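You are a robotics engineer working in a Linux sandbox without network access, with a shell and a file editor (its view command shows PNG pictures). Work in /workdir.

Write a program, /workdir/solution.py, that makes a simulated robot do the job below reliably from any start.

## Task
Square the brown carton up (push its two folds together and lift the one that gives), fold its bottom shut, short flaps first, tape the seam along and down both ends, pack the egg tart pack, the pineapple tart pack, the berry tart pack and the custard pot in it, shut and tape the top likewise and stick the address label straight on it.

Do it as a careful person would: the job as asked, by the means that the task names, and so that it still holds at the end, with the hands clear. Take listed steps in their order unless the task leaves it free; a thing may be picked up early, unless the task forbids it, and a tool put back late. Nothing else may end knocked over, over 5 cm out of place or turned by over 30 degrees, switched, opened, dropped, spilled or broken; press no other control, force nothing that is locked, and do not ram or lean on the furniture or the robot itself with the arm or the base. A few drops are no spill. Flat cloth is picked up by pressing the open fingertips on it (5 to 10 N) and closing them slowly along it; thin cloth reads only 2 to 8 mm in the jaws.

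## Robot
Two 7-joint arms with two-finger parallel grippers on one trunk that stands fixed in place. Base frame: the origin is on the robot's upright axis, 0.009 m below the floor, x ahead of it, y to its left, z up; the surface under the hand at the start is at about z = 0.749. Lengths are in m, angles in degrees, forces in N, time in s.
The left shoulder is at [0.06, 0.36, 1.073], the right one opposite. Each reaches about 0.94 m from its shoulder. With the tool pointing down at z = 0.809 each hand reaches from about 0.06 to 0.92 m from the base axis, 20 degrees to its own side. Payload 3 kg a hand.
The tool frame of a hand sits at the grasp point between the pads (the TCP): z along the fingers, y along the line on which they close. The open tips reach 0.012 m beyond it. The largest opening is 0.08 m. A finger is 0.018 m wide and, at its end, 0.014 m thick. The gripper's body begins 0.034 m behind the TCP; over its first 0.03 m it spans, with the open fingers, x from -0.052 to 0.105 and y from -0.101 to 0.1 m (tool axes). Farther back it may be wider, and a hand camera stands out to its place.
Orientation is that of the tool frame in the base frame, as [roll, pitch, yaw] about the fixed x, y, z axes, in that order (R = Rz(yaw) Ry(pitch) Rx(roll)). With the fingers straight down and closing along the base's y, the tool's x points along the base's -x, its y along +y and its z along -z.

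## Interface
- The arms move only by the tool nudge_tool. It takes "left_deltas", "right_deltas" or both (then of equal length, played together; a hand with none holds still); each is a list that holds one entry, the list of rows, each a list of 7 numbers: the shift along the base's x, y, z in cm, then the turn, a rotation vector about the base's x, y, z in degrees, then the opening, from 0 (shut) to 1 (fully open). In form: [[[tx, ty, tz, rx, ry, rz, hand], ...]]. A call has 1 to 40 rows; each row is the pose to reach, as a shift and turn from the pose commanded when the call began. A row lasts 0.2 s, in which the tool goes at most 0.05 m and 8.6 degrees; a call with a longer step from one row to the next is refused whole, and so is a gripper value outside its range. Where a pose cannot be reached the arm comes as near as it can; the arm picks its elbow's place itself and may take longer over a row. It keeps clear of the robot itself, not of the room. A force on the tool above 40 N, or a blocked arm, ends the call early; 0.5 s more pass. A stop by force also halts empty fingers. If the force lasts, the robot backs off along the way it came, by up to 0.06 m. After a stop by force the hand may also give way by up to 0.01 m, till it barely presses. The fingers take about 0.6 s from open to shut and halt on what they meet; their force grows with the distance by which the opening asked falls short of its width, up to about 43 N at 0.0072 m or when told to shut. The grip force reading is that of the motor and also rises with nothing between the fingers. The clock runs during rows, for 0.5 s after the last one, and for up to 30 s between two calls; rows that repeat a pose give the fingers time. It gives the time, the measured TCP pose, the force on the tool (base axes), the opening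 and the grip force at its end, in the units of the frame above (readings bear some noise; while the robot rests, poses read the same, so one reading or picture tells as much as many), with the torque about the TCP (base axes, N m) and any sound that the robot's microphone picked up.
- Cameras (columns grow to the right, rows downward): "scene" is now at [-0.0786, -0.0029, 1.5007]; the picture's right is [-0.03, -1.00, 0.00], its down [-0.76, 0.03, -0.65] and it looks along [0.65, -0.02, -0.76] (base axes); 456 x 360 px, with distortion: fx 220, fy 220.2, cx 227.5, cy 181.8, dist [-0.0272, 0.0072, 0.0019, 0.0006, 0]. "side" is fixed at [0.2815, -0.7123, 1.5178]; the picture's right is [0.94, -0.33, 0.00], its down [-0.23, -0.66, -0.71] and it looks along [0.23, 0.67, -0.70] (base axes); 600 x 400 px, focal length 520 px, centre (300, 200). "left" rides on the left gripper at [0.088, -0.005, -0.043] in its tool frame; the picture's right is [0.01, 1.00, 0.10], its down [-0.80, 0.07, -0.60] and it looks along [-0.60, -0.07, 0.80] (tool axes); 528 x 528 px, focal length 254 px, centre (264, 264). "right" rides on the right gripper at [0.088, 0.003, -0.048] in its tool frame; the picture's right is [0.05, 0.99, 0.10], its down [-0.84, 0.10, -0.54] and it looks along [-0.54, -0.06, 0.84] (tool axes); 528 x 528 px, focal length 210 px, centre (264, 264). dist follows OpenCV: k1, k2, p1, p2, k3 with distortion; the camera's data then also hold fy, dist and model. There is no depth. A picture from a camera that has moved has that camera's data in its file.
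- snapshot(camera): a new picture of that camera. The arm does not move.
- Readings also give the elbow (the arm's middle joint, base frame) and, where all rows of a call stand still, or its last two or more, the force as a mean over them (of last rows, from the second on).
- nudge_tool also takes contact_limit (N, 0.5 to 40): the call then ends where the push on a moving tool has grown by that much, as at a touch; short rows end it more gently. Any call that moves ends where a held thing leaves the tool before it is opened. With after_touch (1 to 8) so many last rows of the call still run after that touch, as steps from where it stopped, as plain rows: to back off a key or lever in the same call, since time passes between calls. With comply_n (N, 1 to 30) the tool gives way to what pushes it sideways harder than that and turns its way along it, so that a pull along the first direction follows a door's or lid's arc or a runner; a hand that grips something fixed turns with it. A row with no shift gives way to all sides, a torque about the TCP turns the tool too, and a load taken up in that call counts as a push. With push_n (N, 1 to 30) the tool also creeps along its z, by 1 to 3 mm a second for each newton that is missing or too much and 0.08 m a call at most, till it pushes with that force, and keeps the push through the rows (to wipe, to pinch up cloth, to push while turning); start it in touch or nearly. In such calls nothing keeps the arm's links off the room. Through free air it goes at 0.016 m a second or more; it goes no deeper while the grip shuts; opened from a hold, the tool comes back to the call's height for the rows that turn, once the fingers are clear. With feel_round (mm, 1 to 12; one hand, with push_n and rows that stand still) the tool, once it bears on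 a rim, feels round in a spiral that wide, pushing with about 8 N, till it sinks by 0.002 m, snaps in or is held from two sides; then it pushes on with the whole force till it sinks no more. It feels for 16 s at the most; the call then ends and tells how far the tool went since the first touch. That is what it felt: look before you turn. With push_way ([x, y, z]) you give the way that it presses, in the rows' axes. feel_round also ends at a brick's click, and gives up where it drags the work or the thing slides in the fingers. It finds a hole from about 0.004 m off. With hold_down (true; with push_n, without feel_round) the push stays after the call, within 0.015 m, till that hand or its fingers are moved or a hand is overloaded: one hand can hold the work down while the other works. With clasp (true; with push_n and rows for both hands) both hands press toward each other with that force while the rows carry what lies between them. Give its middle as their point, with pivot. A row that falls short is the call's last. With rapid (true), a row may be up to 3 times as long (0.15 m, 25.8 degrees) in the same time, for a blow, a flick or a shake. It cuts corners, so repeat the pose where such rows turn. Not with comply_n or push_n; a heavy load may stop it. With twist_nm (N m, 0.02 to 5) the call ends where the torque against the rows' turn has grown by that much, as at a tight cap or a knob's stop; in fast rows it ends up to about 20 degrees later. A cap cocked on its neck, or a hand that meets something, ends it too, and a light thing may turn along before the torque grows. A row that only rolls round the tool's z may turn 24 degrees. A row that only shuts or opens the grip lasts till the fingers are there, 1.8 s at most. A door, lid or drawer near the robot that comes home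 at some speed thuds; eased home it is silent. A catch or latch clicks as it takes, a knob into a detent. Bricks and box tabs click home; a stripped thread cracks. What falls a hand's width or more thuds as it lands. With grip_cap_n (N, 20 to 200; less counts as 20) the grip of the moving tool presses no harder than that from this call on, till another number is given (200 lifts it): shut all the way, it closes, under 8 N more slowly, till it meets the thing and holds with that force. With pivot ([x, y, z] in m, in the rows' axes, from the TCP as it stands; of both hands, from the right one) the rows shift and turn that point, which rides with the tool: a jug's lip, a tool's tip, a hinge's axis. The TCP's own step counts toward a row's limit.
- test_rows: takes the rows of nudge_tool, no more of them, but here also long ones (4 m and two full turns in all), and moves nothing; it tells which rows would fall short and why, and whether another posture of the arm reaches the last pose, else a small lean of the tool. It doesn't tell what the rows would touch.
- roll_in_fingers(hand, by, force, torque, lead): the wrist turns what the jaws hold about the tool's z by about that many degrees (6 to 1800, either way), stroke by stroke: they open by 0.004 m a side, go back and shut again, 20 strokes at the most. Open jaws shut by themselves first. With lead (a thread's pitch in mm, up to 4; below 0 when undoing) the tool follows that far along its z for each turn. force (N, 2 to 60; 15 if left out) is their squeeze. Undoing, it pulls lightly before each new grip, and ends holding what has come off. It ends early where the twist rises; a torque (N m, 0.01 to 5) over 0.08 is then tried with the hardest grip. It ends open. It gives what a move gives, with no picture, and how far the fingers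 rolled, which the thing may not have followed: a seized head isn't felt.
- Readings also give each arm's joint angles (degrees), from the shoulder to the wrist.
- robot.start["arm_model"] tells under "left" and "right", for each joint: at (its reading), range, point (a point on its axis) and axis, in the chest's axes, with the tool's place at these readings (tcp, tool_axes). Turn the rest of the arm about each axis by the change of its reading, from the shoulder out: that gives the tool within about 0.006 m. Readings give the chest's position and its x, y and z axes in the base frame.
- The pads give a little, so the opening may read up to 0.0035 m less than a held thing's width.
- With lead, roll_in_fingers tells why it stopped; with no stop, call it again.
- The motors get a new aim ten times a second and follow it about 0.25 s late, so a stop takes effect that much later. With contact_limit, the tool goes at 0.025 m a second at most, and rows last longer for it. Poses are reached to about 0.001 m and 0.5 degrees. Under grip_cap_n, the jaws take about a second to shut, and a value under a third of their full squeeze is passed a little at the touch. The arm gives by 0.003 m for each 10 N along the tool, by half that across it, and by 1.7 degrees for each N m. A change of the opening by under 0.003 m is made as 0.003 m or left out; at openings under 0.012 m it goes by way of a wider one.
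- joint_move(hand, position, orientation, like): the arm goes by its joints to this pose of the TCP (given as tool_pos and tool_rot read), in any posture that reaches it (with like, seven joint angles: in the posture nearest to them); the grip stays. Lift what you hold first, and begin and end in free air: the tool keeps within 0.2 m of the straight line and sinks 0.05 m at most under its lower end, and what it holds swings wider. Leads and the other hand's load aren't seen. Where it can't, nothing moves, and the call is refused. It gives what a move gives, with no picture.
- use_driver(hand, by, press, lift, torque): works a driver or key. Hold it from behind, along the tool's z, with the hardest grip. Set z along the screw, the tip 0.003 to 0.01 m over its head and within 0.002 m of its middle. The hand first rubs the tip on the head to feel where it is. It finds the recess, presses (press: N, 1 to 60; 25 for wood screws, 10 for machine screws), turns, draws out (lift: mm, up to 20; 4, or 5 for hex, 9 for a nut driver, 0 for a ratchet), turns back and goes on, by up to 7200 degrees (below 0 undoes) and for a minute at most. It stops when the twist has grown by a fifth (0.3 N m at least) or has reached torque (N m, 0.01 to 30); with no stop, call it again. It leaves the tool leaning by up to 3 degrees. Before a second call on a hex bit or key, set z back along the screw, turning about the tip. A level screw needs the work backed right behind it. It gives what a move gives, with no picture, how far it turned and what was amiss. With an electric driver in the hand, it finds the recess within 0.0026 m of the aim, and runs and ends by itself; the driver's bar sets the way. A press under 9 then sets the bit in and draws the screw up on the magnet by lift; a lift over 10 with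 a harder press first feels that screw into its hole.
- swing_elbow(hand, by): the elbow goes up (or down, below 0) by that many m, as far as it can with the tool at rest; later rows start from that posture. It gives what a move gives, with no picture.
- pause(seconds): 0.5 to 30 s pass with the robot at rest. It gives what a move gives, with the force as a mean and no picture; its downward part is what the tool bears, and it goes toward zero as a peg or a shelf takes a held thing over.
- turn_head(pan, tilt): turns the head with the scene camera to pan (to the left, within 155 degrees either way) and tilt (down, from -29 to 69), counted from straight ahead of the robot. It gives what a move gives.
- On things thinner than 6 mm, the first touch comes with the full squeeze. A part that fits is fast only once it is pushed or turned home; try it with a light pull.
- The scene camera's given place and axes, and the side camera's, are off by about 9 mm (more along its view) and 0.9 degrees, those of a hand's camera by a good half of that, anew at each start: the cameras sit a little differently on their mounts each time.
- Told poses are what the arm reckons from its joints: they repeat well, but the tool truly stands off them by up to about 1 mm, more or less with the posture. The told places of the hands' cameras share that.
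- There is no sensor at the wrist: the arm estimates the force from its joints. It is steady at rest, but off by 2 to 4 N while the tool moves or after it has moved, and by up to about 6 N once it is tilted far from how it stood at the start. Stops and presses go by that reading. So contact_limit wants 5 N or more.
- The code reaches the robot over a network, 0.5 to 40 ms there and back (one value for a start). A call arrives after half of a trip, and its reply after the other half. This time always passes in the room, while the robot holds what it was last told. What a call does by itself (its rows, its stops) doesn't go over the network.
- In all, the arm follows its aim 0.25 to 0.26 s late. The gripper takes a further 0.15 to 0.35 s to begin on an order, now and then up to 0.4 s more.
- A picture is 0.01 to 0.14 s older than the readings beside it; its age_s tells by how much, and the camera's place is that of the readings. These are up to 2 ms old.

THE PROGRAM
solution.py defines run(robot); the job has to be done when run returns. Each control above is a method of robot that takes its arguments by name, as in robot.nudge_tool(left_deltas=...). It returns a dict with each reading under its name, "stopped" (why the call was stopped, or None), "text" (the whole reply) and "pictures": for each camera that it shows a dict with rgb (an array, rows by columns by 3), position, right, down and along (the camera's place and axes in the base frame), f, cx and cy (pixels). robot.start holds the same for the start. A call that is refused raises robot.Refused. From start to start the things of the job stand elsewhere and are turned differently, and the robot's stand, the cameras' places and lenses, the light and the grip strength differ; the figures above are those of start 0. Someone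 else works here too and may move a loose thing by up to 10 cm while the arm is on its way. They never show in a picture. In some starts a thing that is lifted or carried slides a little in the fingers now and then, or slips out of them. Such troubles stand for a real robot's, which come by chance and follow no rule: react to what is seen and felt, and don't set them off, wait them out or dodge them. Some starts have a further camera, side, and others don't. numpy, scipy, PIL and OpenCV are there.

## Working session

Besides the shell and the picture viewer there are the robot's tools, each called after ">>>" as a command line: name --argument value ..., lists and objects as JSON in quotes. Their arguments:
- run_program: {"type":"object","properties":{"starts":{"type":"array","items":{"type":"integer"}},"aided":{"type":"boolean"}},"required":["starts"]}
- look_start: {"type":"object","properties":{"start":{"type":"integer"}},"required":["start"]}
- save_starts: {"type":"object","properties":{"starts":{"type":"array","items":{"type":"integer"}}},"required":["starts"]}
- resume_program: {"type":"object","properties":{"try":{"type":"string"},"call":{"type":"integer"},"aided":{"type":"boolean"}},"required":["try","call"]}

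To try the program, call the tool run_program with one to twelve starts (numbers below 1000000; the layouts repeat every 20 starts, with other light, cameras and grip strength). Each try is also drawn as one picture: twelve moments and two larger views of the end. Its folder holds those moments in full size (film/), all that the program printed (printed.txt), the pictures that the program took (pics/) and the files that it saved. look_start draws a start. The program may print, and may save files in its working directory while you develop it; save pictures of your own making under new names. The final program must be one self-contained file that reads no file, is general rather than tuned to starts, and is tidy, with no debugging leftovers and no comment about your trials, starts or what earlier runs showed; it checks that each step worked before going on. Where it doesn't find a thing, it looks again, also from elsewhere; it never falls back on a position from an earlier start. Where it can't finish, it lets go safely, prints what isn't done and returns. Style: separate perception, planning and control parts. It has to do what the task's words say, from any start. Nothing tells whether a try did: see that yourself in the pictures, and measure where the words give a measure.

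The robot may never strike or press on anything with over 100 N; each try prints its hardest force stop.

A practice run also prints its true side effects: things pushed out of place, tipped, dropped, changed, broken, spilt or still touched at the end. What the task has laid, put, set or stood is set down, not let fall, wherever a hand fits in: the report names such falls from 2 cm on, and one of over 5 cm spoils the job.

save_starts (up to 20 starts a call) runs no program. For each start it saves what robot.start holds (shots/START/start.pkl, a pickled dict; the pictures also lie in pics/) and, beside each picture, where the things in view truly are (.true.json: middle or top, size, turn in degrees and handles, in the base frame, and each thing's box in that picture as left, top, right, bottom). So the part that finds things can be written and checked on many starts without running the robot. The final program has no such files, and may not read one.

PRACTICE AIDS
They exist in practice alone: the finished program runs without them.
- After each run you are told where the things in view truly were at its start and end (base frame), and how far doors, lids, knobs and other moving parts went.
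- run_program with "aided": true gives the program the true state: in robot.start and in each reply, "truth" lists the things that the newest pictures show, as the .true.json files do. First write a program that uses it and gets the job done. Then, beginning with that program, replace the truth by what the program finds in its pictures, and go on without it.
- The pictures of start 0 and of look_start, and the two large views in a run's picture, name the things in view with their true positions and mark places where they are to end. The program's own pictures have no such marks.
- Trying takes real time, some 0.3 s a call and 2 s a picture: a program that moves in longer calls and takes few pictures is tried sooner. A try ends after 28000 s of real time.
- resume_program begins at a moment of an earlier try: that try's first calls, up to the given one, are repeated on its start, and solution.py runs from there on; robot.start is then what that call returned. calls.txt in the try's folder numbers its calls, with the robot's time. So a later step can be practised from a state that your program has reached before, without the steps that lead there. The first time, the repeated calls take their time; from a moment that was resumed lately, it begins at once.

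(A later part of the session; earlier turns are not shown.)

>>> run_program --starts '[4,13]' --aided true

```text
start 4: the program ran to its end; ended at 182 s after 124 calls; force stops 0; side effects: berry tarts is still touched; picture: runs/060_start4/film.png
truly, at the start (base frame, m): brown carton middle [0.45, 0.073, 0.744], turned -92.0 degrees; egg tart pack middle [0.281, 0.254, 0.759], turned 102.0 degrees; brown carton inside top [0.405, 0.074, 0.825], turned -92.0 degrees; pineapple tart pack middle [0.394, 0.292, 0.759], turned 51.0 degrees; berry tart pack middle [0.653, 0.063, 0.759], turned -141.0 degrees; custard pot middle [0.586, 0.25, 0.77], turned -138.0 degrees; address label middle [0.822, -0.248, 0.817], turned -107.0 degrees; brown carton back wall middle [0.445, -0.087, 0.753], turned to 178.0 degrees (shut 90.0, open 0.0); brown carton back top flap middle [0.536, -0.09, 0.753], turned to 0.0 degrees (shut 90.0, open 0.0); brown carton right wall middle [0.443, -0.127, 0.746], turned to 2.0 degrees (shut 90.0, open 0.0); brown carton back bottom flap middle [0.353, -0.084, 0.753], turned to 0.0 degrees (shut 90.0, open 0.0); brown carton right bottom flap middle [0.356, -0.124, 0.746], turned to -0.0 degrees (shut 90.0, open 0.0); brown carton front top flap middle [0.541, 0.07, 0.744], turned to 0.0 degrees (shut 90.0, open 0.0); brown carton left top flap middle [0.539, 0.11, 0.75], turned to 0.0 degrees (shut 90.0, open 0.0); brown carton left wall middle [0.451, 0.113, 0.75], turned to 2.0 degrees (shut 90.0, open 0.0); folded white t-shirt middle [0.446, 0.533, 0.791], turned -87.0 degrees
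truly, at the end (base frame, m): brown carton middle [0.505, -0.08, 0.744], turned -64.0 degrees; egg tart pack middle [0.281, 0.254, 0.759], turned 102.0 degrees; brown carton inside top [0.465, -0.1, 0.825], turned -64.0 degrees; pineapple tart pack middle [0.394, 0.292, 0.759], turned 51.0 degrees; berry tart pack middle [0.663, 0.071, 0.988], turned -141.0 degrees; custard pot middle [0.586, 0.25, 0.77], turned -138.0 degrees; address label middle [0.822, -0.248, 0.817], turned -107.0 degrees; brown carton back top flap middle [0.592, -0.05, 0.907], turned to 0.0 degrees (shut 90.0, open 0.0); brown carton left top flap middle [0.533, 0.063, 0.826], turned to -0.0 degrees (shut 90.0, open 0.0); brown carton back bottom flap middle [0.428, -0.13, 0.907], turned to 0.0 degrees (shut 90.0, open 0.0); brown carton back wall middle [0.51, -0.09, 0.907], turned to 93.9 degrees (shut 90.0, open 0.0); carton leaflet middle [0.865, 0.087, 0.875], turned -76.0 degrees; brown carton left wall middle [0.454, 0.024, 0.826], turned to 86.1 degrees (shut 90.0, open 0.0); brown carton right bottom flap middle [0.482, -0.233, 0.825], turned to -0.0 degrees (shut 90.0, open 0.0); brown carton right top flap middle [0.64, -0.156, 0.825], turned to -0.0 degrees (shut 90.0, open 0.0); brown carton front top flap middle [0.588, -0.04, 0.744], turned to 0.1 degrees (shut 90.0, open 0.0)
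truly, parts that move: brown carton back wall turns from 90 (shut) to 0 (open) degrees: 178 at the start, 45 to 178 on the way, 93.9 at the end; brown carton back top flap turns from 90 (shut) to 0 (open) degrees: 0 at the start, 0 to 0 on the way, 0 at the end; brown carton right wall turns from 90 (shut) to 0 (open) degrees: 2 at the start, 2 to 135 on the way, 86.1 at the end; brown carton back bottom flap turns from 90 (shut) to 0 (open) degrees: 0 at the start, 0 to 0 on the way, 0 at the end; brown carton right bottom flap turns from 90 (shut) to 0 (open) degrees: -0 at the start, -0 to -0 on the way, -0 at the end; brown carton front top flap turns from 90 (shut) to 0 (open) degrees: 0 at the start, 0 to 0.1 on the way, 0.1 at the end; brown carton left top flap turns from 90 (shut) to 0 (open) degrees: 0 at the start, 0 to 0 on the way, -0 at the end; brown carton left wall turns from 90 (shut) to 0 (open) degrees: 2 at the start, 2 to 135 on the way, 86.1 at the end
Trouble: no free way for the arm.
Trouble: no hand can get at the tape gun.
gave up at 3 turn the carton bottom up

start 13: the program ran to its end; ended at 170 s after 116 calls; force stops 0; side effects: none; picture: runs/060_start13/film.png
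truly, at the start (base frame, m): brown carton middle [0.565, -0.08, 0.734], turned -86.0 degrees; egg tart pack middle [0.68, 0.177, 0.751], turned 88.0 degrees; brown carton inside top [0.52, -0.083, 0.816], turned -86.0 degrees; pineapple tart pack middle [0.499, 0.171, 0.751], turned -86.0 degrees; berry tart pack middle [0.597, 0.141, 0.751], turned 96.0 degrees; custard pot middle [0.831, 0.117, 0.76], turned -62.0 degrees; address label middle [0.874, -0.419, 0.807], turned -91.0 degrees; red tape gun middle [0.624, -0.454, 0.761], turned 12.0 degrees; folded white t-shirt middle [0.649, 0.407, 0.781], turned -91.0 degrees; brown carton back wall middle [0.576, -0.239, 0.744], turned to 178.0 degrees (shut 90.0, open 0.0); brown carton back top flap middle [0.667, -0.233, 0.744], turned to 0.0 degrees (shut 90.0, open 0.0); folded white t-shirt middle [0.661, 0.414, 0.761], turned -90.0 degrees; brown carton back bottom flap middle [0.485, -0.246, 0.744], turned to 0.0 degrees (shut 90.0, open 0.0); folded white t-shirt middle [0.657, 0.405, 0.741], turned -93.0 degrees; brown carton front top flap middle [0.656, -0.073, 0.734], turned to 0.0 degrees (shut 90.0, open 0.0); label feeder middle [0.9, -0.42, 0.77], turned -91.0 degrees
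truly, at the end (base frame, m): brown carton middle [0.574, -0.201, 0.734], turned -86.0 degrees; egg tart pack middle [0.68, 0.177, 0.751], turned 88.0 degrees; brown carton inside top [0.53, -0.204, 0.816], turned -86.0 degrees; pineapple tart pack middle [0.499, 0.171, 0.751], turned -86.0 degrees; berry tart pack middle [0.73, 0.02, 0.751], turned 96.0 degrees; custard pot middle [0.831, 0.117, 0.76], turned -62.0 degrees; address label middle [0.874, -0.419, 0.807], turned -91.0 degrees; brown carton left top flap middle [0.653, -0.077, 0.816], turned to -0.0 degrees (shut 90.0, open 0.0); brown carton left wall middle [0.565, -0.084, 0.816], turned to 87.0 degrees (shut 90.0, open 0.0); brown carton back top flap middle [0.666, -0.202, 0.898], turned to 0.0 degrees (shut 90.0, open 0.0); brown carton front top flap middle [0.665, -0.194, 0.734], turned to 0.1 degrees (shut 90.0, open 0.0); brown carton left bottom flap middle [0.478, -0.09, 0.816], turned to -0.0 degrees (shut 90.0, open 0.0); carton leaflet middle [0.997, -0.082, 0.865], turned -91.0 degrees; brown carton back wall middle [0.575, -0.209, 0.898], turned to 93.0 degrees (shut 90.0, open 0.0); brown carton back bottom flap middle [0.484, -0.216, 0.898], turned to 0.0 degrees (shut 90.0, open 0.0); brown carton front bottom flap middle [0.483, -0.208, 0.734], turned to 0.2 degrees (shut 90.0, open 0.0)
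truly, parts that move: brown carton back wall turns from 90 (shut) to 0 (open) degrees: 178 at the start, 45 to 178 on the way, 93 at the end; brown carton back top flap turns from 90 (shut) to 0 (open) degrees: 0 at the start, 0 to 0 on the way, 0 at the end; brown carton back bottom flap turns from 90 (shut) to 0 (open) degrees: 0 at the start, 0 to 0 on the way, 0 at the end; brown carton front top flap turns from 90 (shut) to 0 (open) degrees: 0 at the start, 0 to 0.1 on the way, 0.1 at the end; brown carton front bottom flap turns from 90 (shut) to 0 (open) degrees: 0 at the start, 0 to 0.2 on the way, 0.2 at the end; brown carton left wall turns from 90 (shut) to 0 (open) degrees: 2 at the start, 2 to 135 on the way, 87 at the end; brown carton left top flap turns from 90 (shut) to 0 (open) degrees: 0 at the start, 0 to 0 on the way, -0 at the end; brown carton left bottom flap turns from 90 (shut) to 0 (open) degrees: 0 at the start, 0 to 0 on the way, -0 at the end
Trouble: the arm refused a move (it found no way there; nothing moved).
gave up at 2 bring the carton between the arms
```

```bash
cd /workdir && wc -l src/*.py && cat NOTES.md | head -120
```

```text
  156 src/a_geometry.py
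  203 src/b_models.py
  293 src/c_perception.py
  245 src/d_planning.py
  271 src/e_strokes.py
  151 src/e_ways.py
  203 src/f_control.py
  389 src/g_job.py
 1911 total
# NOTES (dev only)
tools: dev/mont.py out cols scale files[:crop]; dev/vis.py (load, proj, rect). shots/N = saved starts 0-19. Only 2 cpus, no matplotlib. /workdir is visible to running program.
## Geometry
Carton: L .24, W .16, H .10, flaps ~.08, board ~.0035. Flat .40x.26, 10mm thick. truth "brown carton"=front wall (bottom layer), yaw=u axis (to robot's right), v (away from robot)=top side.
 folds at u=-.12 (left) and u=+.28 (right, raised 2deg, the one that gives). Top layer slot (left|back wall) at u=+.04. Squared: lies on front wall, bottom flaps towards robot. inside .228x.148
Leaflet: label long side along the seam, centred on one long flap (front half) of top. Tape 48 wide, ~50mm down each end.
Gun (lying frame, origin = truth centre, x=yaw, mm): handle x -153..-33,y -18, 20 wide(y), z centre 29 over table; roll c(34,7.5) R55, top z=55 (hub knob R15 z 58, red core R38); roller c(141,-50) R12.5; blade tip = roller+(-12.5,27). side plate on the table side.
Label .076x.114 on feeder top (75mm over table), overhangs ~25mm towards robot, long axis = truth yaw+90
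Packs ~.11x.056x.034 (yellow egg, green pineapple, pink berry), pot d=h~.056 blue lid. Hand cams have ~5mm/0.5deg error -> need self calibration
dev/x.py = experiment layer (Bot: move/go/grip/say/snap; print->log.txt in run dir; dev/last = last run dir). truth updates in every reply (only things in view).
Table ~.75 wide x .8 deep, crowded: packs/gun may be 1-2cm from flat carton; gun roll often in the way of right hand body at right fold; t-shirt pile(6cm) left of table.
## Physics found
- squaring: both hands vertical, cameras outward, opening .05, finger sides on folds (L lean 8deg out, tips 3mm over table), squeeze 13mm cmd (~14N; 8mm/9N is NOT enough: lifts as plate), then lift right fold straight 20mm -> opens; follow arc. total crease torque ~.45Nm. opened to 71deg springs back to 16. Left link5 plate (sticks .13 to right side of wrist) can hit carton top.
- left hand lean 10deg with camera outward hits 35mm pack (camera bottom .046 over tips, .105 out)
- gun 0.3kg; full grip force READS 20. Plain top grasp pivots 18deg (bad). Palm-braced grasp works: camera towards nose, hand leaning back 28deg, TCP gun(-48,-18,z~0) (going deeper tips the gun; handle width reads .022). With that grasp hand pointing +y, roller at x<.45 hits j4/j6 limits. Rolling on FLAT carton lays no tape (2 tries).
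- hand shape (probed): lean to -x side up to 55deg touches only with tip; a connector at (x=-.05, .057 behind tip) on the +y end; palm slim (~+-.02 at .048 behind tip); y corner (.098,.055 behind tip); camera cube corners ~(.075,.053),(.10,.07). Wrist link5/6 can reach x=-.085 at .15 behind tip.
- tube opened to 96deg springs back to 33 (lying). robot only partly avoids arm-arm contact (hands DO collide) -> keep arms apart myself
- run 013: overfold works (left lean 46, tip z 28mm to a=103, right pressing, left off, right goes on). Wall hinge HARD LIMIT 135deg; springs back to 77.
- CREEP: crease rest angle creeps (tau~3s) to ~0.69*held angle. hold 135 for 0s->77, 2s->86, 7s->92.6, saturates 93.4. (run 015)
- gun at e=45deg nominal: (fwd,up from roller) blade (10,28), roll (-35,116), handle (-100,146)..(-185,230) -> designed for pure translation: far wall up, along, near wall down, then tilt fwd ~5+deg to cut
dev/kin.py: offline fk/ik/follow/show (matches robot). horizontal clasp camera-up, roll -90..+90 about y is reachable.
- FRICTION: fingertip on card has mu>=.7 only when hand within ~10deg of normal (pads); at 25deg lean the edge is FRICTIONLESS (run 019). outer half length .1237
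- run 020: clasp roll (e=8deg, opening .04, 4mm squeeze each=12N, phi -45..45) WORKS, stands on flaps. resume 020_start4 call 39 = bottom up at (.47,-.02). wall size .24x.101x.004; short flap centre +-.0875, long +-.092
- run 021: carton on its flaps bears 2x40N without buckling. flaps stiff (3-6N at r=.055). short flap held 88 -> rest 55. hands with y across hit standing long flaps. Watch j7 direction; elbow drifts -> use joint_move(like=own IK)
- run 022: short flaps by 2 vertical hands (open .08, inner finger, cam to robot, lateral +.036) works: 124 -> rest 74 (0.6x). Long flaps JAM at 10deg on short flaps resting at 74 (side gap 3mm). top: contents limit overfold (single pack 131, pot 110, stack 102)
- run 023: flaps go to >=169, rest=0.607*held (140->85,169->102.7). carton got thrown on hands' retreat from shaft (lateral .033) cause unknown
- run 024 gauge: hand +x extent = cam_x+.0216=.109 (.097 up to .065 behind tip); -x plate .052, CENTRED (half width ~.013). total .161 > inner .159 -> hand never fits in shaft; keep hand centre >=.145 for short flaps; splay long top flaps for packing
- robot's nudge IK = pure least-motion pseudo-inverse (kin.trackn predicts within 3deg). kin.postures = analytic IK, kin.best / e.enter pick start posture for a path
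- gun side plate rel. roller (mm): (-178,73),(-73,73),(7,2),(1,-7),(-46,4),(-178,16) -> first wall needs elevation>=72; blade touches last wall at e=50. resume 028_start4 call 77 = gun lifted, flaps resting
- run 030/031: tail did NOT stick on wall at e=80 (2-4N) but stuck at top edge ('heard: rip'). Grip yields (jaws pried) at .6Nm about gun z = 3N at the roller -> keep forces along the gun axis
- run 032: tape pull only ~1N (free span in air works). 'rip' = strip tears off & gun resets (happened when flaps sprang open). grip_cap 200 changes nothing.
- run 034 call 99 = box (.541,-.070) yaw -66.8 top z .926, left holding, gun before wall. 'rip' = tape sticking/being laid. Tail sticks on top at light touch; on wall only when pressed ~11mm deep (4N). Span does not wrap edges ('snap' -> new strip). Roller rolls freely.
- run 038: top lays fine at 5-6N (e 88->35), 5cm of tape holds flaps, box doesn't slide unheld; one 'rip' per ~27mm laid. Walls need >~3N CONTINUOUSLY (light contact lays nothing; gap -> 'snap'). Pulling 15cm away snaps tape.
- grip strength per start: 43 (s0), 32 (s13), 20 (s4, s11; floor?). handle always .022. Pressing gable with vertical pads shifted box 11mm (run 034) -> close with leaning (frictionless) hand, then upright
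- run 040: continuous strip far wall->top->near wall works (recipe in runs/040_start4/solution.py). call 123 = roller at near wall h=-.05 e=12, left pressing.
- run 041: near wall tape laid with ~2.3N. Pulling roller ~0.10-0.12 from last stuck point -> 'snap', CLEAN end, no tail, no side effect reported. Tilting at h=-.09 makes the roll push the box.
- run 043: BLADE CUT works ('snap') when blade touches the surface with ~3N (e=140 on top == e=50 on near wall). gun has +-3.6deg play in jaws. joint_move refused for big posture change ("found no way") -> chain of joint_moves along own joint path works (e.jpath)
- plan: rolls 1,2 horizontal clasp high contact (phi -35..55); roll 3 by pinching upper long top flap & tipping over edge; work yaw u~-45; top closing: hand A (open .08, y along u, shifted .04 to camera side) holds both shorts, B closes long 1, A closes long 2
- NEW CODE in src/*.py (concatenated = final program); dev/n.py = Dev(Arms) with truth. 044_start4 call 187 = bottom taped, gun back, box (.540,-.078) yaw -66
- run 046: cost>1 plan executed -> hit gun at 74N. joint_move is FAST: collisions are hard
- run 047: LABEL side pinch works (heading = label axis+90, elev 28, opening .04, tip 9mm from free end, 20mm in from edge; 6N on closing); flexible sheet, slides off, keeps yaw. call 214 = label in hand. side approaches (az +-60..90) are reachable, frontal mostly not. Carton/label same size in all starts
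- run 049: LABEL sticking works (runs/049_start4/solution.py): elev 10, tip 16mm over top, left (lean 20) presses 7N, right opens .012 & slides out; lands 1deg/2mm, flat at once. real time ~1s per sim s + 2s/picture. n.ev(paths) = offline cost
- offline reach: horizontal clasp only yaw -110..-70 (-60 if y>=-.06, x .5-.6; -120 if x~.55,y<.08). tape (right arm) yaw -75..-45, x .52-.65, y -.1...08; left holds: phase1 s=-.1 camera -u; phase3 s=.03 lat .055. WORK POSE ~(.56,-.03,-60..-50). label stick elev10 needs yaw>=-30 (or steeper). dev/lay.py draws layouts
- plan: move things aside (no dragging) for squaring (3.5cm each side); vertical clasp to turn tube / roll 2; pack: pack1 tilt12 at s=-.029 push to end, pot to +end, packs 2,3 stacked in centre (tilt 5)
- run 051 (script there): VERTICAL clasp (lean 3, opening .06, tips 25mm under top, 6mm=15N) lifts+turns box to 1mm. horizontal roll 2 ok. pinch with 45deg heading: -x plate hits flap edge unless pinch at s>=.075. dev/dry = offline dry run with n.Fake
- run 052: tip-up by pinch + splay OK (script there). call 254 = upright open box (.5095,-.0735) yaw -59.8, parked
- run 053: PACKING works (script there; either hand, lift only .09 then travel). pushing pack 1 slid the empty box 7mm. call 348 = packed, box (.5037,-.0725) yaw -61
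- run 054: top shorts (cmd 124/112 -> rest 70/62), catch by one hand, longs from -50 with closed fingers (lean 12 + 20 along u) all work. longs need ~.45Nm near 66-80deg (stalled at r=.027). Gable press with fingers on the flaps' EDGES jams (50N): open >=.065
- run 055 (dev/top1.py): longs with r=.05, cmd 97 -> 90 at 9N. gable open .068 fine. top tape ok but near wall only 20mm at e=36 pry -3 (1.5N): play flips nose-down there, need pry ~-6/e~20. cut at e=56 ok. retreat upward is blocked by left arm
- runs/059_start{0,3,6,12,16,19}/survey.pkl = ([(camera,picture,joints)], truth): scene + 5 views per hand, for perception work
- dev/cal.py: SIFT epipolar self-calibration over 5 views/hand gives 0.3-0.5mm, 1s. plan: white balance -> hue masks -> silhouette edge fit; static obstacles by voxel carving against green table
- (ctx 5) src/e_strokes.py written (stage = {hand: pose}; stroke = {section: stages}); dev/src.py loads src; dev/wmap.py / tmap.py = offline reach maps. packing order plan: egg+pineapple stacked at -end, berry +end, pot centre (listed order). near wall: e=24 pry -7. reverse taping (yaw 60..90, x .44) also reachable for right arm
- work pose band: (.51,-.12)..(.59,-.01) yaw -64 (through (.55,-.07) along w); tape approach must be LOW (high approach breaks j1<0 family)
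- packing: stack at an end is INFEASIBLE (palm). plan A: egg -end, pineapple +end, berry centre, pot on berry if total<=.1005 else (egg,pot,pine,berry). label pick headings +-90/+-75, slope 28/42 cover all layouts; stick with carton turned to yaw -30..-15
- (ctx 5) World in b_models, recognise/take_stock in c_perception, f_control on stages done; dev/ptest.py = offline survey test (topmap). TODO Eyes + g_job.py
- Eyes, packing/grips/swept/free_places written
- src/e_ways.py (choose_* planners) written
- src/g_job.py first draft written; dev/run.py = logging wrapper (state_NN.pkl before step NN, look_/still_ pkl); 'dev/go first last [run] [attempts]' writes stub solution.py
```

```bash
cd /workdir && cat src/g_job.py
```

```text
# ======================================================================================
# The job
# ======================================================================================

ATTEMPTS = 4


def expect(condition, complaint):
    if not condition:
        raise Trouble(complaint)


class Worker:
    """What all steps share: making room, going to a thing, taking it and setting it down."""

    def __init__(self, robot):
        self.world = World()
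        self.arms = Arms(robot, self.world)
        self.eyes = Eyes(self.arms, self.world)
        self.work_space = NO_BALLS

    def make_room(self, space, but_for=None):
        """Set the loose things that lie in a space aside."""
        for thing in self.world.loose():
            if thing is not but_for and room_in(space, thing.blocks()) < 0.003:
                self.take(thing)
                self.set_down(thing, free_places(self.world, thing, space, self.work_space))

    def approach(self, thing, stroke, openings):
        """Go to the start of a stroke on a thing, and see from there that it has not been moved meanwhile."""
        hands = sorted({hand for stage in whole(stroke) for hand in stage})
        self.arms.grip(openings)
        self.arms.reach(whole(stroke))
        if not self.eyes.still_there(thing, hands + ["scene"] * (thing is self.world.carton)):
            planned = thing.but()
            self.eyes.locate(thing)
            expect(thing.offset_from(planned) < 0.003, "the %s is no longer where it was" % thing.name)
            self.arms.grip(openings)
            self.arms.reach(whole(stroke))

    def begin(self, stroke, left, right, cartons=()):
        """Make room for a stroke on the carton and go to its start, with the hands opened so far."""
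        self.make_room(swept(stroke, hands_with(max(left, right)), cartons))
        self.approach(self.world.carton, stroke, {"left": left, "right": right})

    def hand_with(self, thing):
        return next((hand for hand, held in self.world.held.items() if held[0] is thing), None)

    def take(self, thing):
        if self.hand_with(thing):
            return
        arms, (hand, grip, opening) = self.arms, choose_grip(self.world, thing, self.arms.joints())
        stroke = setting_down(hand, thing.frame @ grip)
        self.approach(thing, stroke, {hand: opening})
        arms.move(stroke["near"], 0.12)
        expect(not arms.touch(*stroke["down"], limit=10), "the hand met something on its way to the " + thing.name)
        arms.grip({hand: 0}, grip_cap_n=20)
        if abs(arms.width(hand) - thing["width"]) > 0.008:
            arms.grip({hand: opening})
            raise Trouble("the fingers missed the " + thing.name)
        self.world.held[hand] = thing, grip
        arms.move(stroke["leave"], 0.1)
        expect(arms.width(hand) > thing["width"] / 2, "the %s has slipped out" % thing.name)

    def release(self, hand, opening):
        self.arms.grip({hand: opening})
        return self.world.held.pop(hand)[0]

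    def set_down(self, thing, frames):
        """Set a held thing down in the first of these frames that the hand can get to."""
        arms, world, hand = self.arms, self.world, self.hand_with(thing)
        for frame in frames:
            stroke = setting_down(hand, up(-0.002) @ frame @ world.held[hand][1])
            if (room_in(swept(stroke, hands_with(opening_for(thing))), world.obstacles()[1:]) > 0.002
                    and arms.plan(whole(stroke), alone=True)[1] < 0.9):
                arms.reach(whole(stroke))
                arms.move(stroke["near"], 0.1)
                arms.touch(*stroke["down"])
                self.release(hand, opening_for(thing)).frame = frame
                arms.move(stroke["leave"])
                if not recognise(world, thing, self.eyes.views([hand])):
                    self.eyes.locate(thing)
                return
        raise Trouble("there is no place for the " + thing.name)

    def recover(self):
        """After a trouble: hands off the work, and see where things are now."""
        arms, world = self.arms, self.world
        for hand, (thing, _) in list(world.held.items()):
            if thing is not world.label and arms.width(hand) < thing["width"] / 2:
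                del world.held[hand]
                thing.frame = flat(*thing.frame[:2, 3], world.height, yaw_of(thing.frame))
        for hand in HANDS:
            if path_clearance([arms.pose(hand)], arms.balls()[hand], world.obstacles()) < 0.03:
                arms.withdraw(hand)
        if world.feeder:
            views = self.eyes.locate(world.carton)
            for thing in world.loose():
                if not recognise(world, thing, views):
                    self.eyes.locate(thing)

    def let_go(self):
        """Set down what the hands hold, and take them out of the way."""
        for thing, _ in list(self.world.held.values()):
            if thing is not self.world.label:
                self.set_down(thing, free_places(self.world, thing, NO_BALLS, NO_BALLS))
        self.arms.park()


class Job(Worker):
    """The steps of the job. Each can be taken up again after a trouble."""

    def __init__(self, robot):
        super().__init__(robot)
        self.work_place = self.gun_at_home = self.gun_place = self.label_hold = None

    def steps(self):
        shut = [("fold the short flaps at the %s", self.fold_shorts), ("fold the long flaps at the %s", self.fold_longs),
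                ("tape the %s", self.tape), ("lay the gun down after taping the %s", self.lay_gun_down)]
        return [("find the things", self.survey), ("square the carton up", self.square),
                ("bring the carton between the arms", self.centre), ("turn the carton bottom up", self.turn_bottom_up),
                *((name % "bottom", step) for name, step in shut),
                ("lay the carton on its side", self.lay_on_side), ("stand the carton up", self.stand_up),
                ("spread the top flaps", self.splay),
                *(("pack item %d of 4" % (number + 1), self.pack_next) for number in range(4)),
                *((name % "top", step) for name, step in shut),
                ("turn the carton for the label", self.turn_for_label), ("stick the label on", self.label),
                ("put the gun back", self.return_gun)]

    def survey(self):
        self.eyes.survey()
        self.gun_at_home, self.work_place = self.world.gun.but(), choose_work_place(self.world)
        self.work_space = np.vstack([swept(*demand) for demand in demands(self.work_place)])

    def squeeze(self):
        """The force with which the hands press the carton between them."""
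        return (self.arms.force("right") - self.arms.force("left")) @ unit(
            (self.arms.pose("right") - self.arms.pose("left"))[:3, 3]) / 2

    def see_carton(self, expected, *measures):
        """Find the carton, which ought to be like this now, and measure it."""
        self.world.carton = expected
        self.eyes.locate(expected, PLACE + measures)
        return np.array([expected[measure] for measure in measures])

    def square(self):
        arms, blank = self.arms, self.world.carton
        stroke = squaring(blank)
        _, lifter = stroke["near"][0]
        self.begin(stroke, 0.05, 0.05)
        arms.move(stroke["near"][:-1])
        arms.move(stroke["near"][-1:], 0.04, settle=2)
        slack, unloaded = self.squeeze(), arms.force(lifter)[2]
        arms.move(stroke["lift"], 0.025, settle=2)
        if self.squeeze() - slack > 18:
            arms.move((stroke["near"] + stroke["lift"])[::-1], 0.05)
            blank.frame = blank.frame @ turn(Z, 180)
            raise Trouble("this fold does not give")
        arms.move(stroke["raise"], 0.05, settle=2)
        for press in (0.006, 0.007, 0.008):
            if arms.force(lifter)[2] - unloaded < 15:
                stroke = squaring(blank, press)
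                arms.move(stroke["raise"][-1:], settle=2)
        arms.move(stroke["make way"][:1], 0.05)
        arms.move(stroke["make way"][1:], 0.2)
        arms.move(stroke["bend"], 0.05)
        arms.wait(3)
        arms.move(stroke["leave"], 0.06)
        middle = at(blank.frame, 0.052, 0, 0)
        skew, = self.see_carton(Carton().but(flat(*middle, wrap(yaw_of(blank.frame) + 90, 180) - 90)), "skew")

    def carry(self, frame, tip):
        """Clasp the carton between both hands and bring it into a frame, rolled to `tip`."""
        arms, carton = self.arms, self.world.carton
        goal, opening = carton.but(frame, tip=tip), 0.06 if tip == carton["tip"] else 0.04
        stroke = clasping(carton, goal)
        self.begin(stroke, opening, opening, carry_path(carton, goal, 0))
        arms.move(stroke["near"], 0.08, settle=2)
        slack, wanted = self.squeeze(), 16 if self.world.packed else 11
        for squeeze in np.arange(0.002, 0.013, 0.0015):
            stroke = clasping(carton, goal, squeeze)
            arms.move(stroke["squeeze"], 0.03, settle=2)
            if self.squeeze() - slack > wanted:
                break
        else:
            raise Trouble("the hands do not feel the carton")
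        arms.move(stroke["carry"], 0.1, turning=25)
        arms.move(stroke["lower"], 0.04)
        self.world.carton = goal
        arms.move(stroke["leave"], 0.08)
        self.see_carton(goal)

    def centre(self):
        distance, angle = apart(self.world.carton.frame, self.work_place)
        if distance > 0.02 or angle > 5:
            self.carry(self.work_place, self.world.carton["tip"])

    def turn_bottom_up(self):
        if self.world.carton["tip"] != -180:
            self.centre()
            self.carry(self.work_place, -180)

    def lay_on_side(self):
        if self.world.carton["tip"] != -270:
            self.centre()
            self.carry(lying_place(self.work_place), -270)

    def stand_up(self):
        arms, carton = self.arms, self.world.carton
        goal = carton.but(self.work_place, tip=-360)
        stroke = tipping(carton, goal)
        self.begin(stroke, WIDEST, 0.03, carry_path(carton, goal, 0))
        arms.move(stroke["near"], 0.06)
        arms.grip({"right": 0}, grip_cap_n=20)
        arms.move(stroke["tip"], 0.1, turning=25)
        arms.grip({"right": 0.02})
        arms.move(stroke["leave"])
        self.see_carton(goal)

    def splay(self):
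        arms, splayed = self.arms, self.world.carton.bent("top", y=-50)
        stroke = splaying(splayed)
        self.begin(stroke, 0.06, 0.06)
        arms.move(stroke["near"] + stroke["bend"], 0.06)
        arms.wait(6)
        arms.move(stroke["leave"], 0.08)
        self.see_carton(splayed, "top+y", "top-y")

    def pack_next(self):
        """The first two goods go to the ends of the carton, the others one on the other between them."""
        arms, world, count = self.arms, self.world, len(self.world.packed)
        order = list(world.goods)
        if Carton.BOARD + order[2]["height"] + order[3]["height"] > 0.1:
            order.insert(1, order.pop())
        thing, end = order[count], (-1, 1, 0, 0)[count]
        floor = Carton.BOARD + (order[2]["height"] if count == 3 else 0)
        self.take(thing)
        hand = self.hand_with(thing)
        stroke = min((packing(world.carton, hand, *world.held[hand], end, floor, side) for side in (1, -1)),
                     key=lambda option: arms.plan(whole(option), alone=True)[1])
        self.approach(world.carton, stroke, {})
        expect(arms.width(hand) > thing["width"] / 2, "the %s has slipped out" % thing.name)
        arms.move(stroke["near"], 0.1)
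        arms.touch(*stroke["down"])
        world.packed.append(self.release(hand, thing["width"] + 0.01))
        arms.move(stroke["clear"], 0.08)
        if end:
            arms.grip({hand: 0})
            arms.move(stroke["behind"], 0.08)
            arms.move(stroke["push"], 0.03, turning=15)
            for opening in (0.025, 0.048, 0.068, 0.05):
                arms.grip({hand: opening})
        arms.move(stroke["leave"])
        thing.frame = world.carton.frame @ flat(end * (0.056 + thing["width"] / 2), 0, floor + abs(end) * Carton.BOARD, 90)
        recognise(world, thing, self.eyes.views([hand]))
        self.see_carton(world.carton)

    def fold_shorts(self):
        """Bend the short flaps in as far as the carton's content allows, so that they spring back less."""
        arms, world, carton = self.arms, self.world, self.world.carton
        angles = {-1: 150, 1: 150}
        for end, thing in zip(angles, world.packed):
            angles[end] = np.interp(thing["height"], (0.035, 0.056, 0.065), (124, 112, 105))
        stroke = min((folding_shorts(carton, angles, sides) for sides in itertools.product((-1, 1), repeat=2)),
                     key=lambda option: arms.plan(whole(option))[1])
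        self.begin(stroke, WIDEST, WIDEST)
        arms.move(stroke["near"], 0.1)
        arms.move(stroke["bend"], 0.045)
        arms.wait(7)
        arms.move(stroke["leave"], 0.07)
        self.see_carton(carton.bent(carton.upper_end(), x=0.58 * min(angles.values())))

    def fold_longs(self):
        arms, carton, catch = self.arms, self.world.carton, bool(self.world.packed)
        end = carton.upper_end()
        stroke = folding_longs(carton, min(carton[end + "+y"], carton[end + "-y"]) - 12, catch)
        self.begin(stroke, 0, WIDEST * catch)
        if catch:
            arms.move(stroke["near"] + stroke["first"], 0.06)
            arms.grip({"right": 0})
        arms.move(stroke["half"], 0.06)
        arms.move(stroke["bend"], 0.04)
        arms.wait(6)
        arms.move(stroke["leave"], 0.08)
        self.see_carton(carton.bent(end, x=85, y=52), end + "+y", end + "-y")

    def roll_tape(self, stages, speed):
        """How often tape was heard to come off the roll along the stages."""
        self.arms.sounds.clear()
        self.arms.move(stages, speed)
        return self.arms.sounds.count("rip")

    def tape(self):
        arms, world, carton = self.arms, self.world, self.world.carton
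        stroke, end = taping(carton), carton.upper_end()
        if not self.hand_with(world.gun):
            self.make_room(swept(stroke, hands_with(0.068, Gun().but(inv(GUN_GRIP)).balls())), world.gun)
            self.gun_place = world.gun.frame
            self.take(world.gun)
        self.approach(carton, stroke, {"left": 0.068})
        arms.move(stroke["hold"], 0.05)
        arms.move(stroke["near"], 0.1)
        self.roll_tape(stroke["first end"], 0.03)
        self.roll_tape(stroke["tack"], 0.03)
        world.carton = carton.bent(end, x=90, y=90)
        arms.move(stroke["make way"], 0.2)
        self.roll_tape(stroke["seam"], 0.05)
        arms.opening["left"] = 0.02
        arms.move(stroke["come back"], 0.2)
        arms.move(stroke["hold again"], 0.04)
        self.roll_tape(stroke["last end"], 0.03)
        for stage in stroke["cut"]:
            self.roll_tape([stage], 0.05)
            if "snap" in arms.sounds:
                break
        arms.move(stroke["leave"], 0.1)
        self.see_carton(world.carton)

    def lay_gun_down(self):
        gun = self.world.gun
        if self.hand_with(gun):
            own_place = [self.gun_place] * int(room_in(self.work_space, gun.but(self.gun_place).blocks()) > 0.005)
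            self.set_down(gun, own_place + free_places(self.world, gun, NO_BALLS, self.work_space) + [self.gun_place])

    def turn_for_label(self):
        goal = choose_label_place(self.world, self.gun_at_home)
        if goal.offset_from(self.world.carton) > 0.01:
            self.carry(goal.frame, goal["tip"])

    def peel_label(self):
        arms, world = self.arms, self.world
        choice = choose_label_hold(world, world.carton)
        expect(choice, "the hand cannot get at the label")
        self.label_hold, stroke = choice[0], peeling(world.label, *choice)
        self.make_room(swept(stroke, hands_with(0.04)))
        self.approach(world.label, stroke, {"right": 0.04})
        arms.move(stroke["near"], 0.1)
        arms.move(stroke["pinch"], 0.04)
        arms.grip({"right": 0})
        world.held["right"] = world.label, inv(world.label.frame) @ arms.pose("right")
        arms.move(stroke["peel"], 0.03)

    def label(self):
        arms, world = self.arms, self.world
        if not self.hand_with(world.label):
            self.eyes.locate(world.label)
            self.peel_label()
        spot = label_spot(world.carton, self.label_hold[0])
        stroke = sticking(spot, self.label_hold, 10)
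        self.begin(stroke, 0.03, 0)
        arms.move(stroke["lay"], 0.04)
        arms.move(stroke["near"], 0.1)
        arms.move(stroke["pin"], 0.03)
        self.release("right", 0.012).frame = spot
        arms.move(stroke["let go"], 0.02)
        arms.move(stroke["leave"], 0.1)
        arms.move(stroke["rub"], 0.06)
        self.eyes.locate(world.label)

    def return_gun(self):
        gun = self.world.gun
        if self.hand_with(gun) or gun.offset_from(self.gun_at_home) > 0.02:
            self.take(gun)
            self.set_down(gun, [self.gun_at_home.frame])

    def attempt(self, step):
        for attempts_left in reversed(range(ATTEMPTS)):
            try:
                return step()
            except Trouble as trouble:
                print("Trouble: %s." % trouble)
                self.recover()
                if not attempts_left:
                    raise


def run(robot):
    job = Job(robot)
    to_do = job.steps()
    try:
        while to_do:
            job.attempt(to_do[0][1])
            del to_do[0]
    except Trouble as trouble:
        print("Giving up: %s. Not done: %s." % (trouble, "; ".join(name for name, _ in to_do)))
    try:
        job.let_go()
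    except Trouble as trouble:
        print("The hands could not be cleared: %s." % trouble)
```

```bash
cd /workdir && cat src/f_control.py
```

```text
# ======================================================================================
# Control
# ======================================================================================

ROW_TIME, MOST_ROWS = 0.2, 40


class Arms:
    """Both arms: poses in, robot calls out."""

    def __init__(self, robot, world):
        self.robot, self.world, self.reading = robot, world, robot.start
        self.aim = {hand: self.pose(hand) for hand in HANDS}
        self.opening = {hand: min(self.width(hand), WIDEST) for hand in HANDS}
        self.sounds = []

    def pose(self, hand):
        rotation = Rotation.from_euler("xyz", self.reading[hand + "_tool_rot"], degrees=True)
        return pose(self.reading[hand + "_tool_pos"], rotation.as_matrix())

    def force(self, hand):
        return np.array(self.reading[hand + "_wrist_force"])

    def width(self, hand):
        return self.reading[hand + "_gripper_width"]

    def joints(self):
        return {hand: np.array(self.reading[hand + "_joint angles"]) for hand in HANDS}

    def balls(self):
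        return {hand: hand_balls(self.width(hand), self.world.load(hand)) for hand in HANDS}

    def _call(self, control, **arguments):
        self.reading = getattr(self.robot, control)(**arguments)
        self.sounds += [sound for sound in self.reading.get("heard", "").split(", ") if sound]
        for hand, (thing, grip) in self.world.held.items():
            thing.frame = self.pose(hand) @ inv(grip)

    def _play(self, rows, **options):
        """Send rows of poses ({hand: poses}). False if the robot stopped on the way."""
        for first in range(0, max(map(len, rows.values())), MOST_ROWS):
            part = {hand: poses[first:first + MOST_ROWS] for hand, poses in rows.items()}
            deltas = {hand + "_deltas": [[[*map(float, (row[:3, 3] - self.aim[hand][:3, 3]) * 100),
                                           *map(float, rotation_between(self.aim[hand], row)),
                                           float(np.clip(self.opening[hand] / WIDEST, 0, 1))] for row in poses]]
                      for hand, poses in part.items()}
            self._call("nudge_tool", **deltas, **options)
            if self.reading["stopped"] or any("out of reach" in key for key in self.reading):
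                self.aim.update({hand: self.pose(hand) for hand in part})
                return False
            self.aim.update({hand: poses[-1] for hand, poses in part.items()})
        return True

    def try_move(self, stages, speed=0.15, turning=35, settle=0, **options):
        """Go through stages in straight lines. False if stopped on the way."""
        now = {hand: self.aim[hand] for stage in stages for hand in stage}
        rows = subdivide([now] + stages, speed * ROW_TIME, turning * ROW_TIME)
        return self._play({hand: poses[1:] + poses[-1:] * settle for hand, poses in rows.items()}, **options)

    def move(self, stages, speed=0.15, **options):
        if not self.try_move(stages, speed, **options):
            raise Trouble("a move was cut short (%s)" % (self.reading["stopped"] or "out of reach"))

    def touch(self, stage, limit=6):
        """Go slowly toward a stage. True if something was met before it."""
        return not self.try_move([stage], 0.025, contact_limit=limit)

    def withdraw(self, hand, length=0.06):
        return self.try_move([{hand: up(0.01) @ self.aim[hand] @ up(-length)}], 0.06)

    def grip(self, openings, **options):
        if not options and all(self.opening[hand] == opening for hand, opening in openings.items()):
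            return
        self.opening.update(openings)
        self._play({hand: [self.aim[hand]] * 2 for hand in openings}, **options)

    def wait(self, seconds):
        self._call("pause", seconds=seconds)

    def plan(self, stages, alone=False):
        return plan_stroke(stages, self.joints(), self.balls(), self.world.obstacles(), alone)

    def _routes(self, goals):
        """Routes for a list of (hand, posture), one arm after the other, or None."""
        joints, balls, routes = self.joints(), self.balls(), []
        for hand, goal in goals:
            other_arm = body_balls(OTHER[hand], joints[OTHER[hand]], balls[OTHER[hand]])
            route = plan_route(hand, joints[hand], goal, balls[hand], other_arm, self.world.obstacles())
            if route is None:
                return None
            routes.append((hand, route))
            joints[hand] = goal
        return routes

    def travel(self, goals):
        """Bring arms to postures ({hand: joints}) through free air."""
        orders = list(itertools.permutations(goals.items()))
        orders += [((OTHER[order[0][0]], PARKED), *order) for order in orders]
        routes = next(filter(None, map(self._routes, orders)), None)
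        if routes is None:
            raise Trouble("no free way for the arm")
        for hand, route in routes:
            for via in route:
                for leg in short_legs(hand, self.joints()[hand], via):
                    if abs(leg - self.joints()[hand]).max() > 2:
                        self._joint_move(hand, leg)

    def _joint_move(self, hand, joints):
        target = tool_pose(hand, joints)
        angles = Rotation.from_matrix(target[:3, :3]).as_euler("xyz", degrees=True)
        try:
            self._call("joint_move", hand=hand, position=target[:3, 3].tolist(), orientation=angles.tolist(),
                       like=joints.tolist())
        except self.robot.Refused as refusal:
            raise Trouble("the arm refused a move (%s)" % refusal) from None
        self.aim[hand] = self.pose(hand) if self.reading["stopped"] else target
        if self.reading["stopped"]:
            raise Trouble("the arm was stopped (%s)" % self.reading["stopped"])

    def reach(self, stages):
        """Go to each hand's first pose in the stages, in a posture from which the rest can be followed."""
        goals, cost = self.plan(stages)
        idle = [hand for hand in HANDS if not any(hand in stage for stage in stages)]
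        if idle and cost > self.plan(stages, alone=True)[1] + 0.15:
            self.park(*idle)
            goals, cost = self.plan(stages)
        if cost > 1:
            raise Trouble("the work is out of the arms' reach")
        self.travel(goals)

    def park(self, *hands):
        self.travel({hand: PARKED for hand in hands or HANDS})


class Eyes:
    """Takes the cameras where they see the things, and keeps the world up to date."""

    def __init__(self, arms, world):
        self.arms, self.world, self.corrections = arms, world, {}

    def views(self, cameras):
        arms, views = self.arms, []
        arms.wait(0.5)
        bodies = {hand: np.column_stack(body_balls(hand, arms.joints()[hand], hand_balls(arms.width(hand)))) for hand in HANDS}
        for camera in cameras:
            blocks = hand_blocks(arms.pose(camera), arms.width(camera)) if camera in HANDS else []
            balls = np.vstack([body[:9] if hand == camera else body for hand, body in bodies.items()])
            views.append(View(camera, arms.robot.snapshot(camera=camera)["pictures"][camera], blocks, balls))
            if self.corrections:
                views[-1].correct(*self.corrections[camera])
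        return views

    def survey(self):
        """See the whole table, learn how the cameras sit, and find all things."""
        self.arms.park()
        self.arms.robot.turn_head(pan=-3, tilt=50)
        for twist in (0, 25, -25):
            views = self.views(["scene"])
            for hand in HANDS:
                for frame in survey_poses(hand, twist):
                    self.arms.reach([{hand: frame}])
                    views += self.views([hand])
                self.arms.park(hand)
            for camera, mount in calibrate(views).items():
                self.corrections[camera] = mount, white_balance([view for view in views if view.camera == camera])
            for view in views:
                view.correct(*self.corrections[view.camera])
            missing = take_stock(self.world, views)
            if not missing:
                return
        raise Trouble("not to be seen: " + ", ".join(missing))

    def look_at(self, place, twist=0, height=0.27):
        """Pictures of a place from the head and from the empty hands."""
        stage = {}
        for hand in HANDS:
            if hand not in self.world.held:
                for bearing in (117 + twist, 150, 180, 210):
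                    frame = viewpoint(place, -END[hand] * bearing, height)
                    if (path_clearance([frame], hand_balls(WIDEST), self.world.obstacles()) > 0.04
                            and self.arms.plan([{**stage, hand: frame}], alone=not stage)[1] < 0.6):
                        stage[hand] = frame
                        break
        if stage:
            self.arms.reach([stage])
            self.arms.grip(dict.fromkeys(stage, WIDEST))
        return self.views([*stage, "scene"])

    def locate(self, thing, freedoms=PLACE):
        """Measure where a thing is; if it has gone from its place, seek it from other sides and further off."""
        for twist, height in ((0, 0.27), (35, 0.33), (-25, 0.36)):
            top = max(block.corners()[:, 2].max() for block in thing.blocks())
            views = self.look_at(np.append(thing.frame[:2, 3], (self.world.height + top) / 2), twist, height)
            if recognise(self.world, thing, views, freedoms) or recognise(self.world, thing, views, freedoms, anywhere=True):
                return views
        raise Trouble("the %s is not to be seen" % thing.name)

    def still_there(self, thing, cameras):
        """Whether the cameras, as they stand, see a thing in its known place."""
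        twin, score = fit(thing, self.views(cameras), PLACE, self.world.hiding(thing), (0.012, 0.008, 0.004))
        return score > GOOD_FIT and twin.offset_from(thing) < 0.006
```

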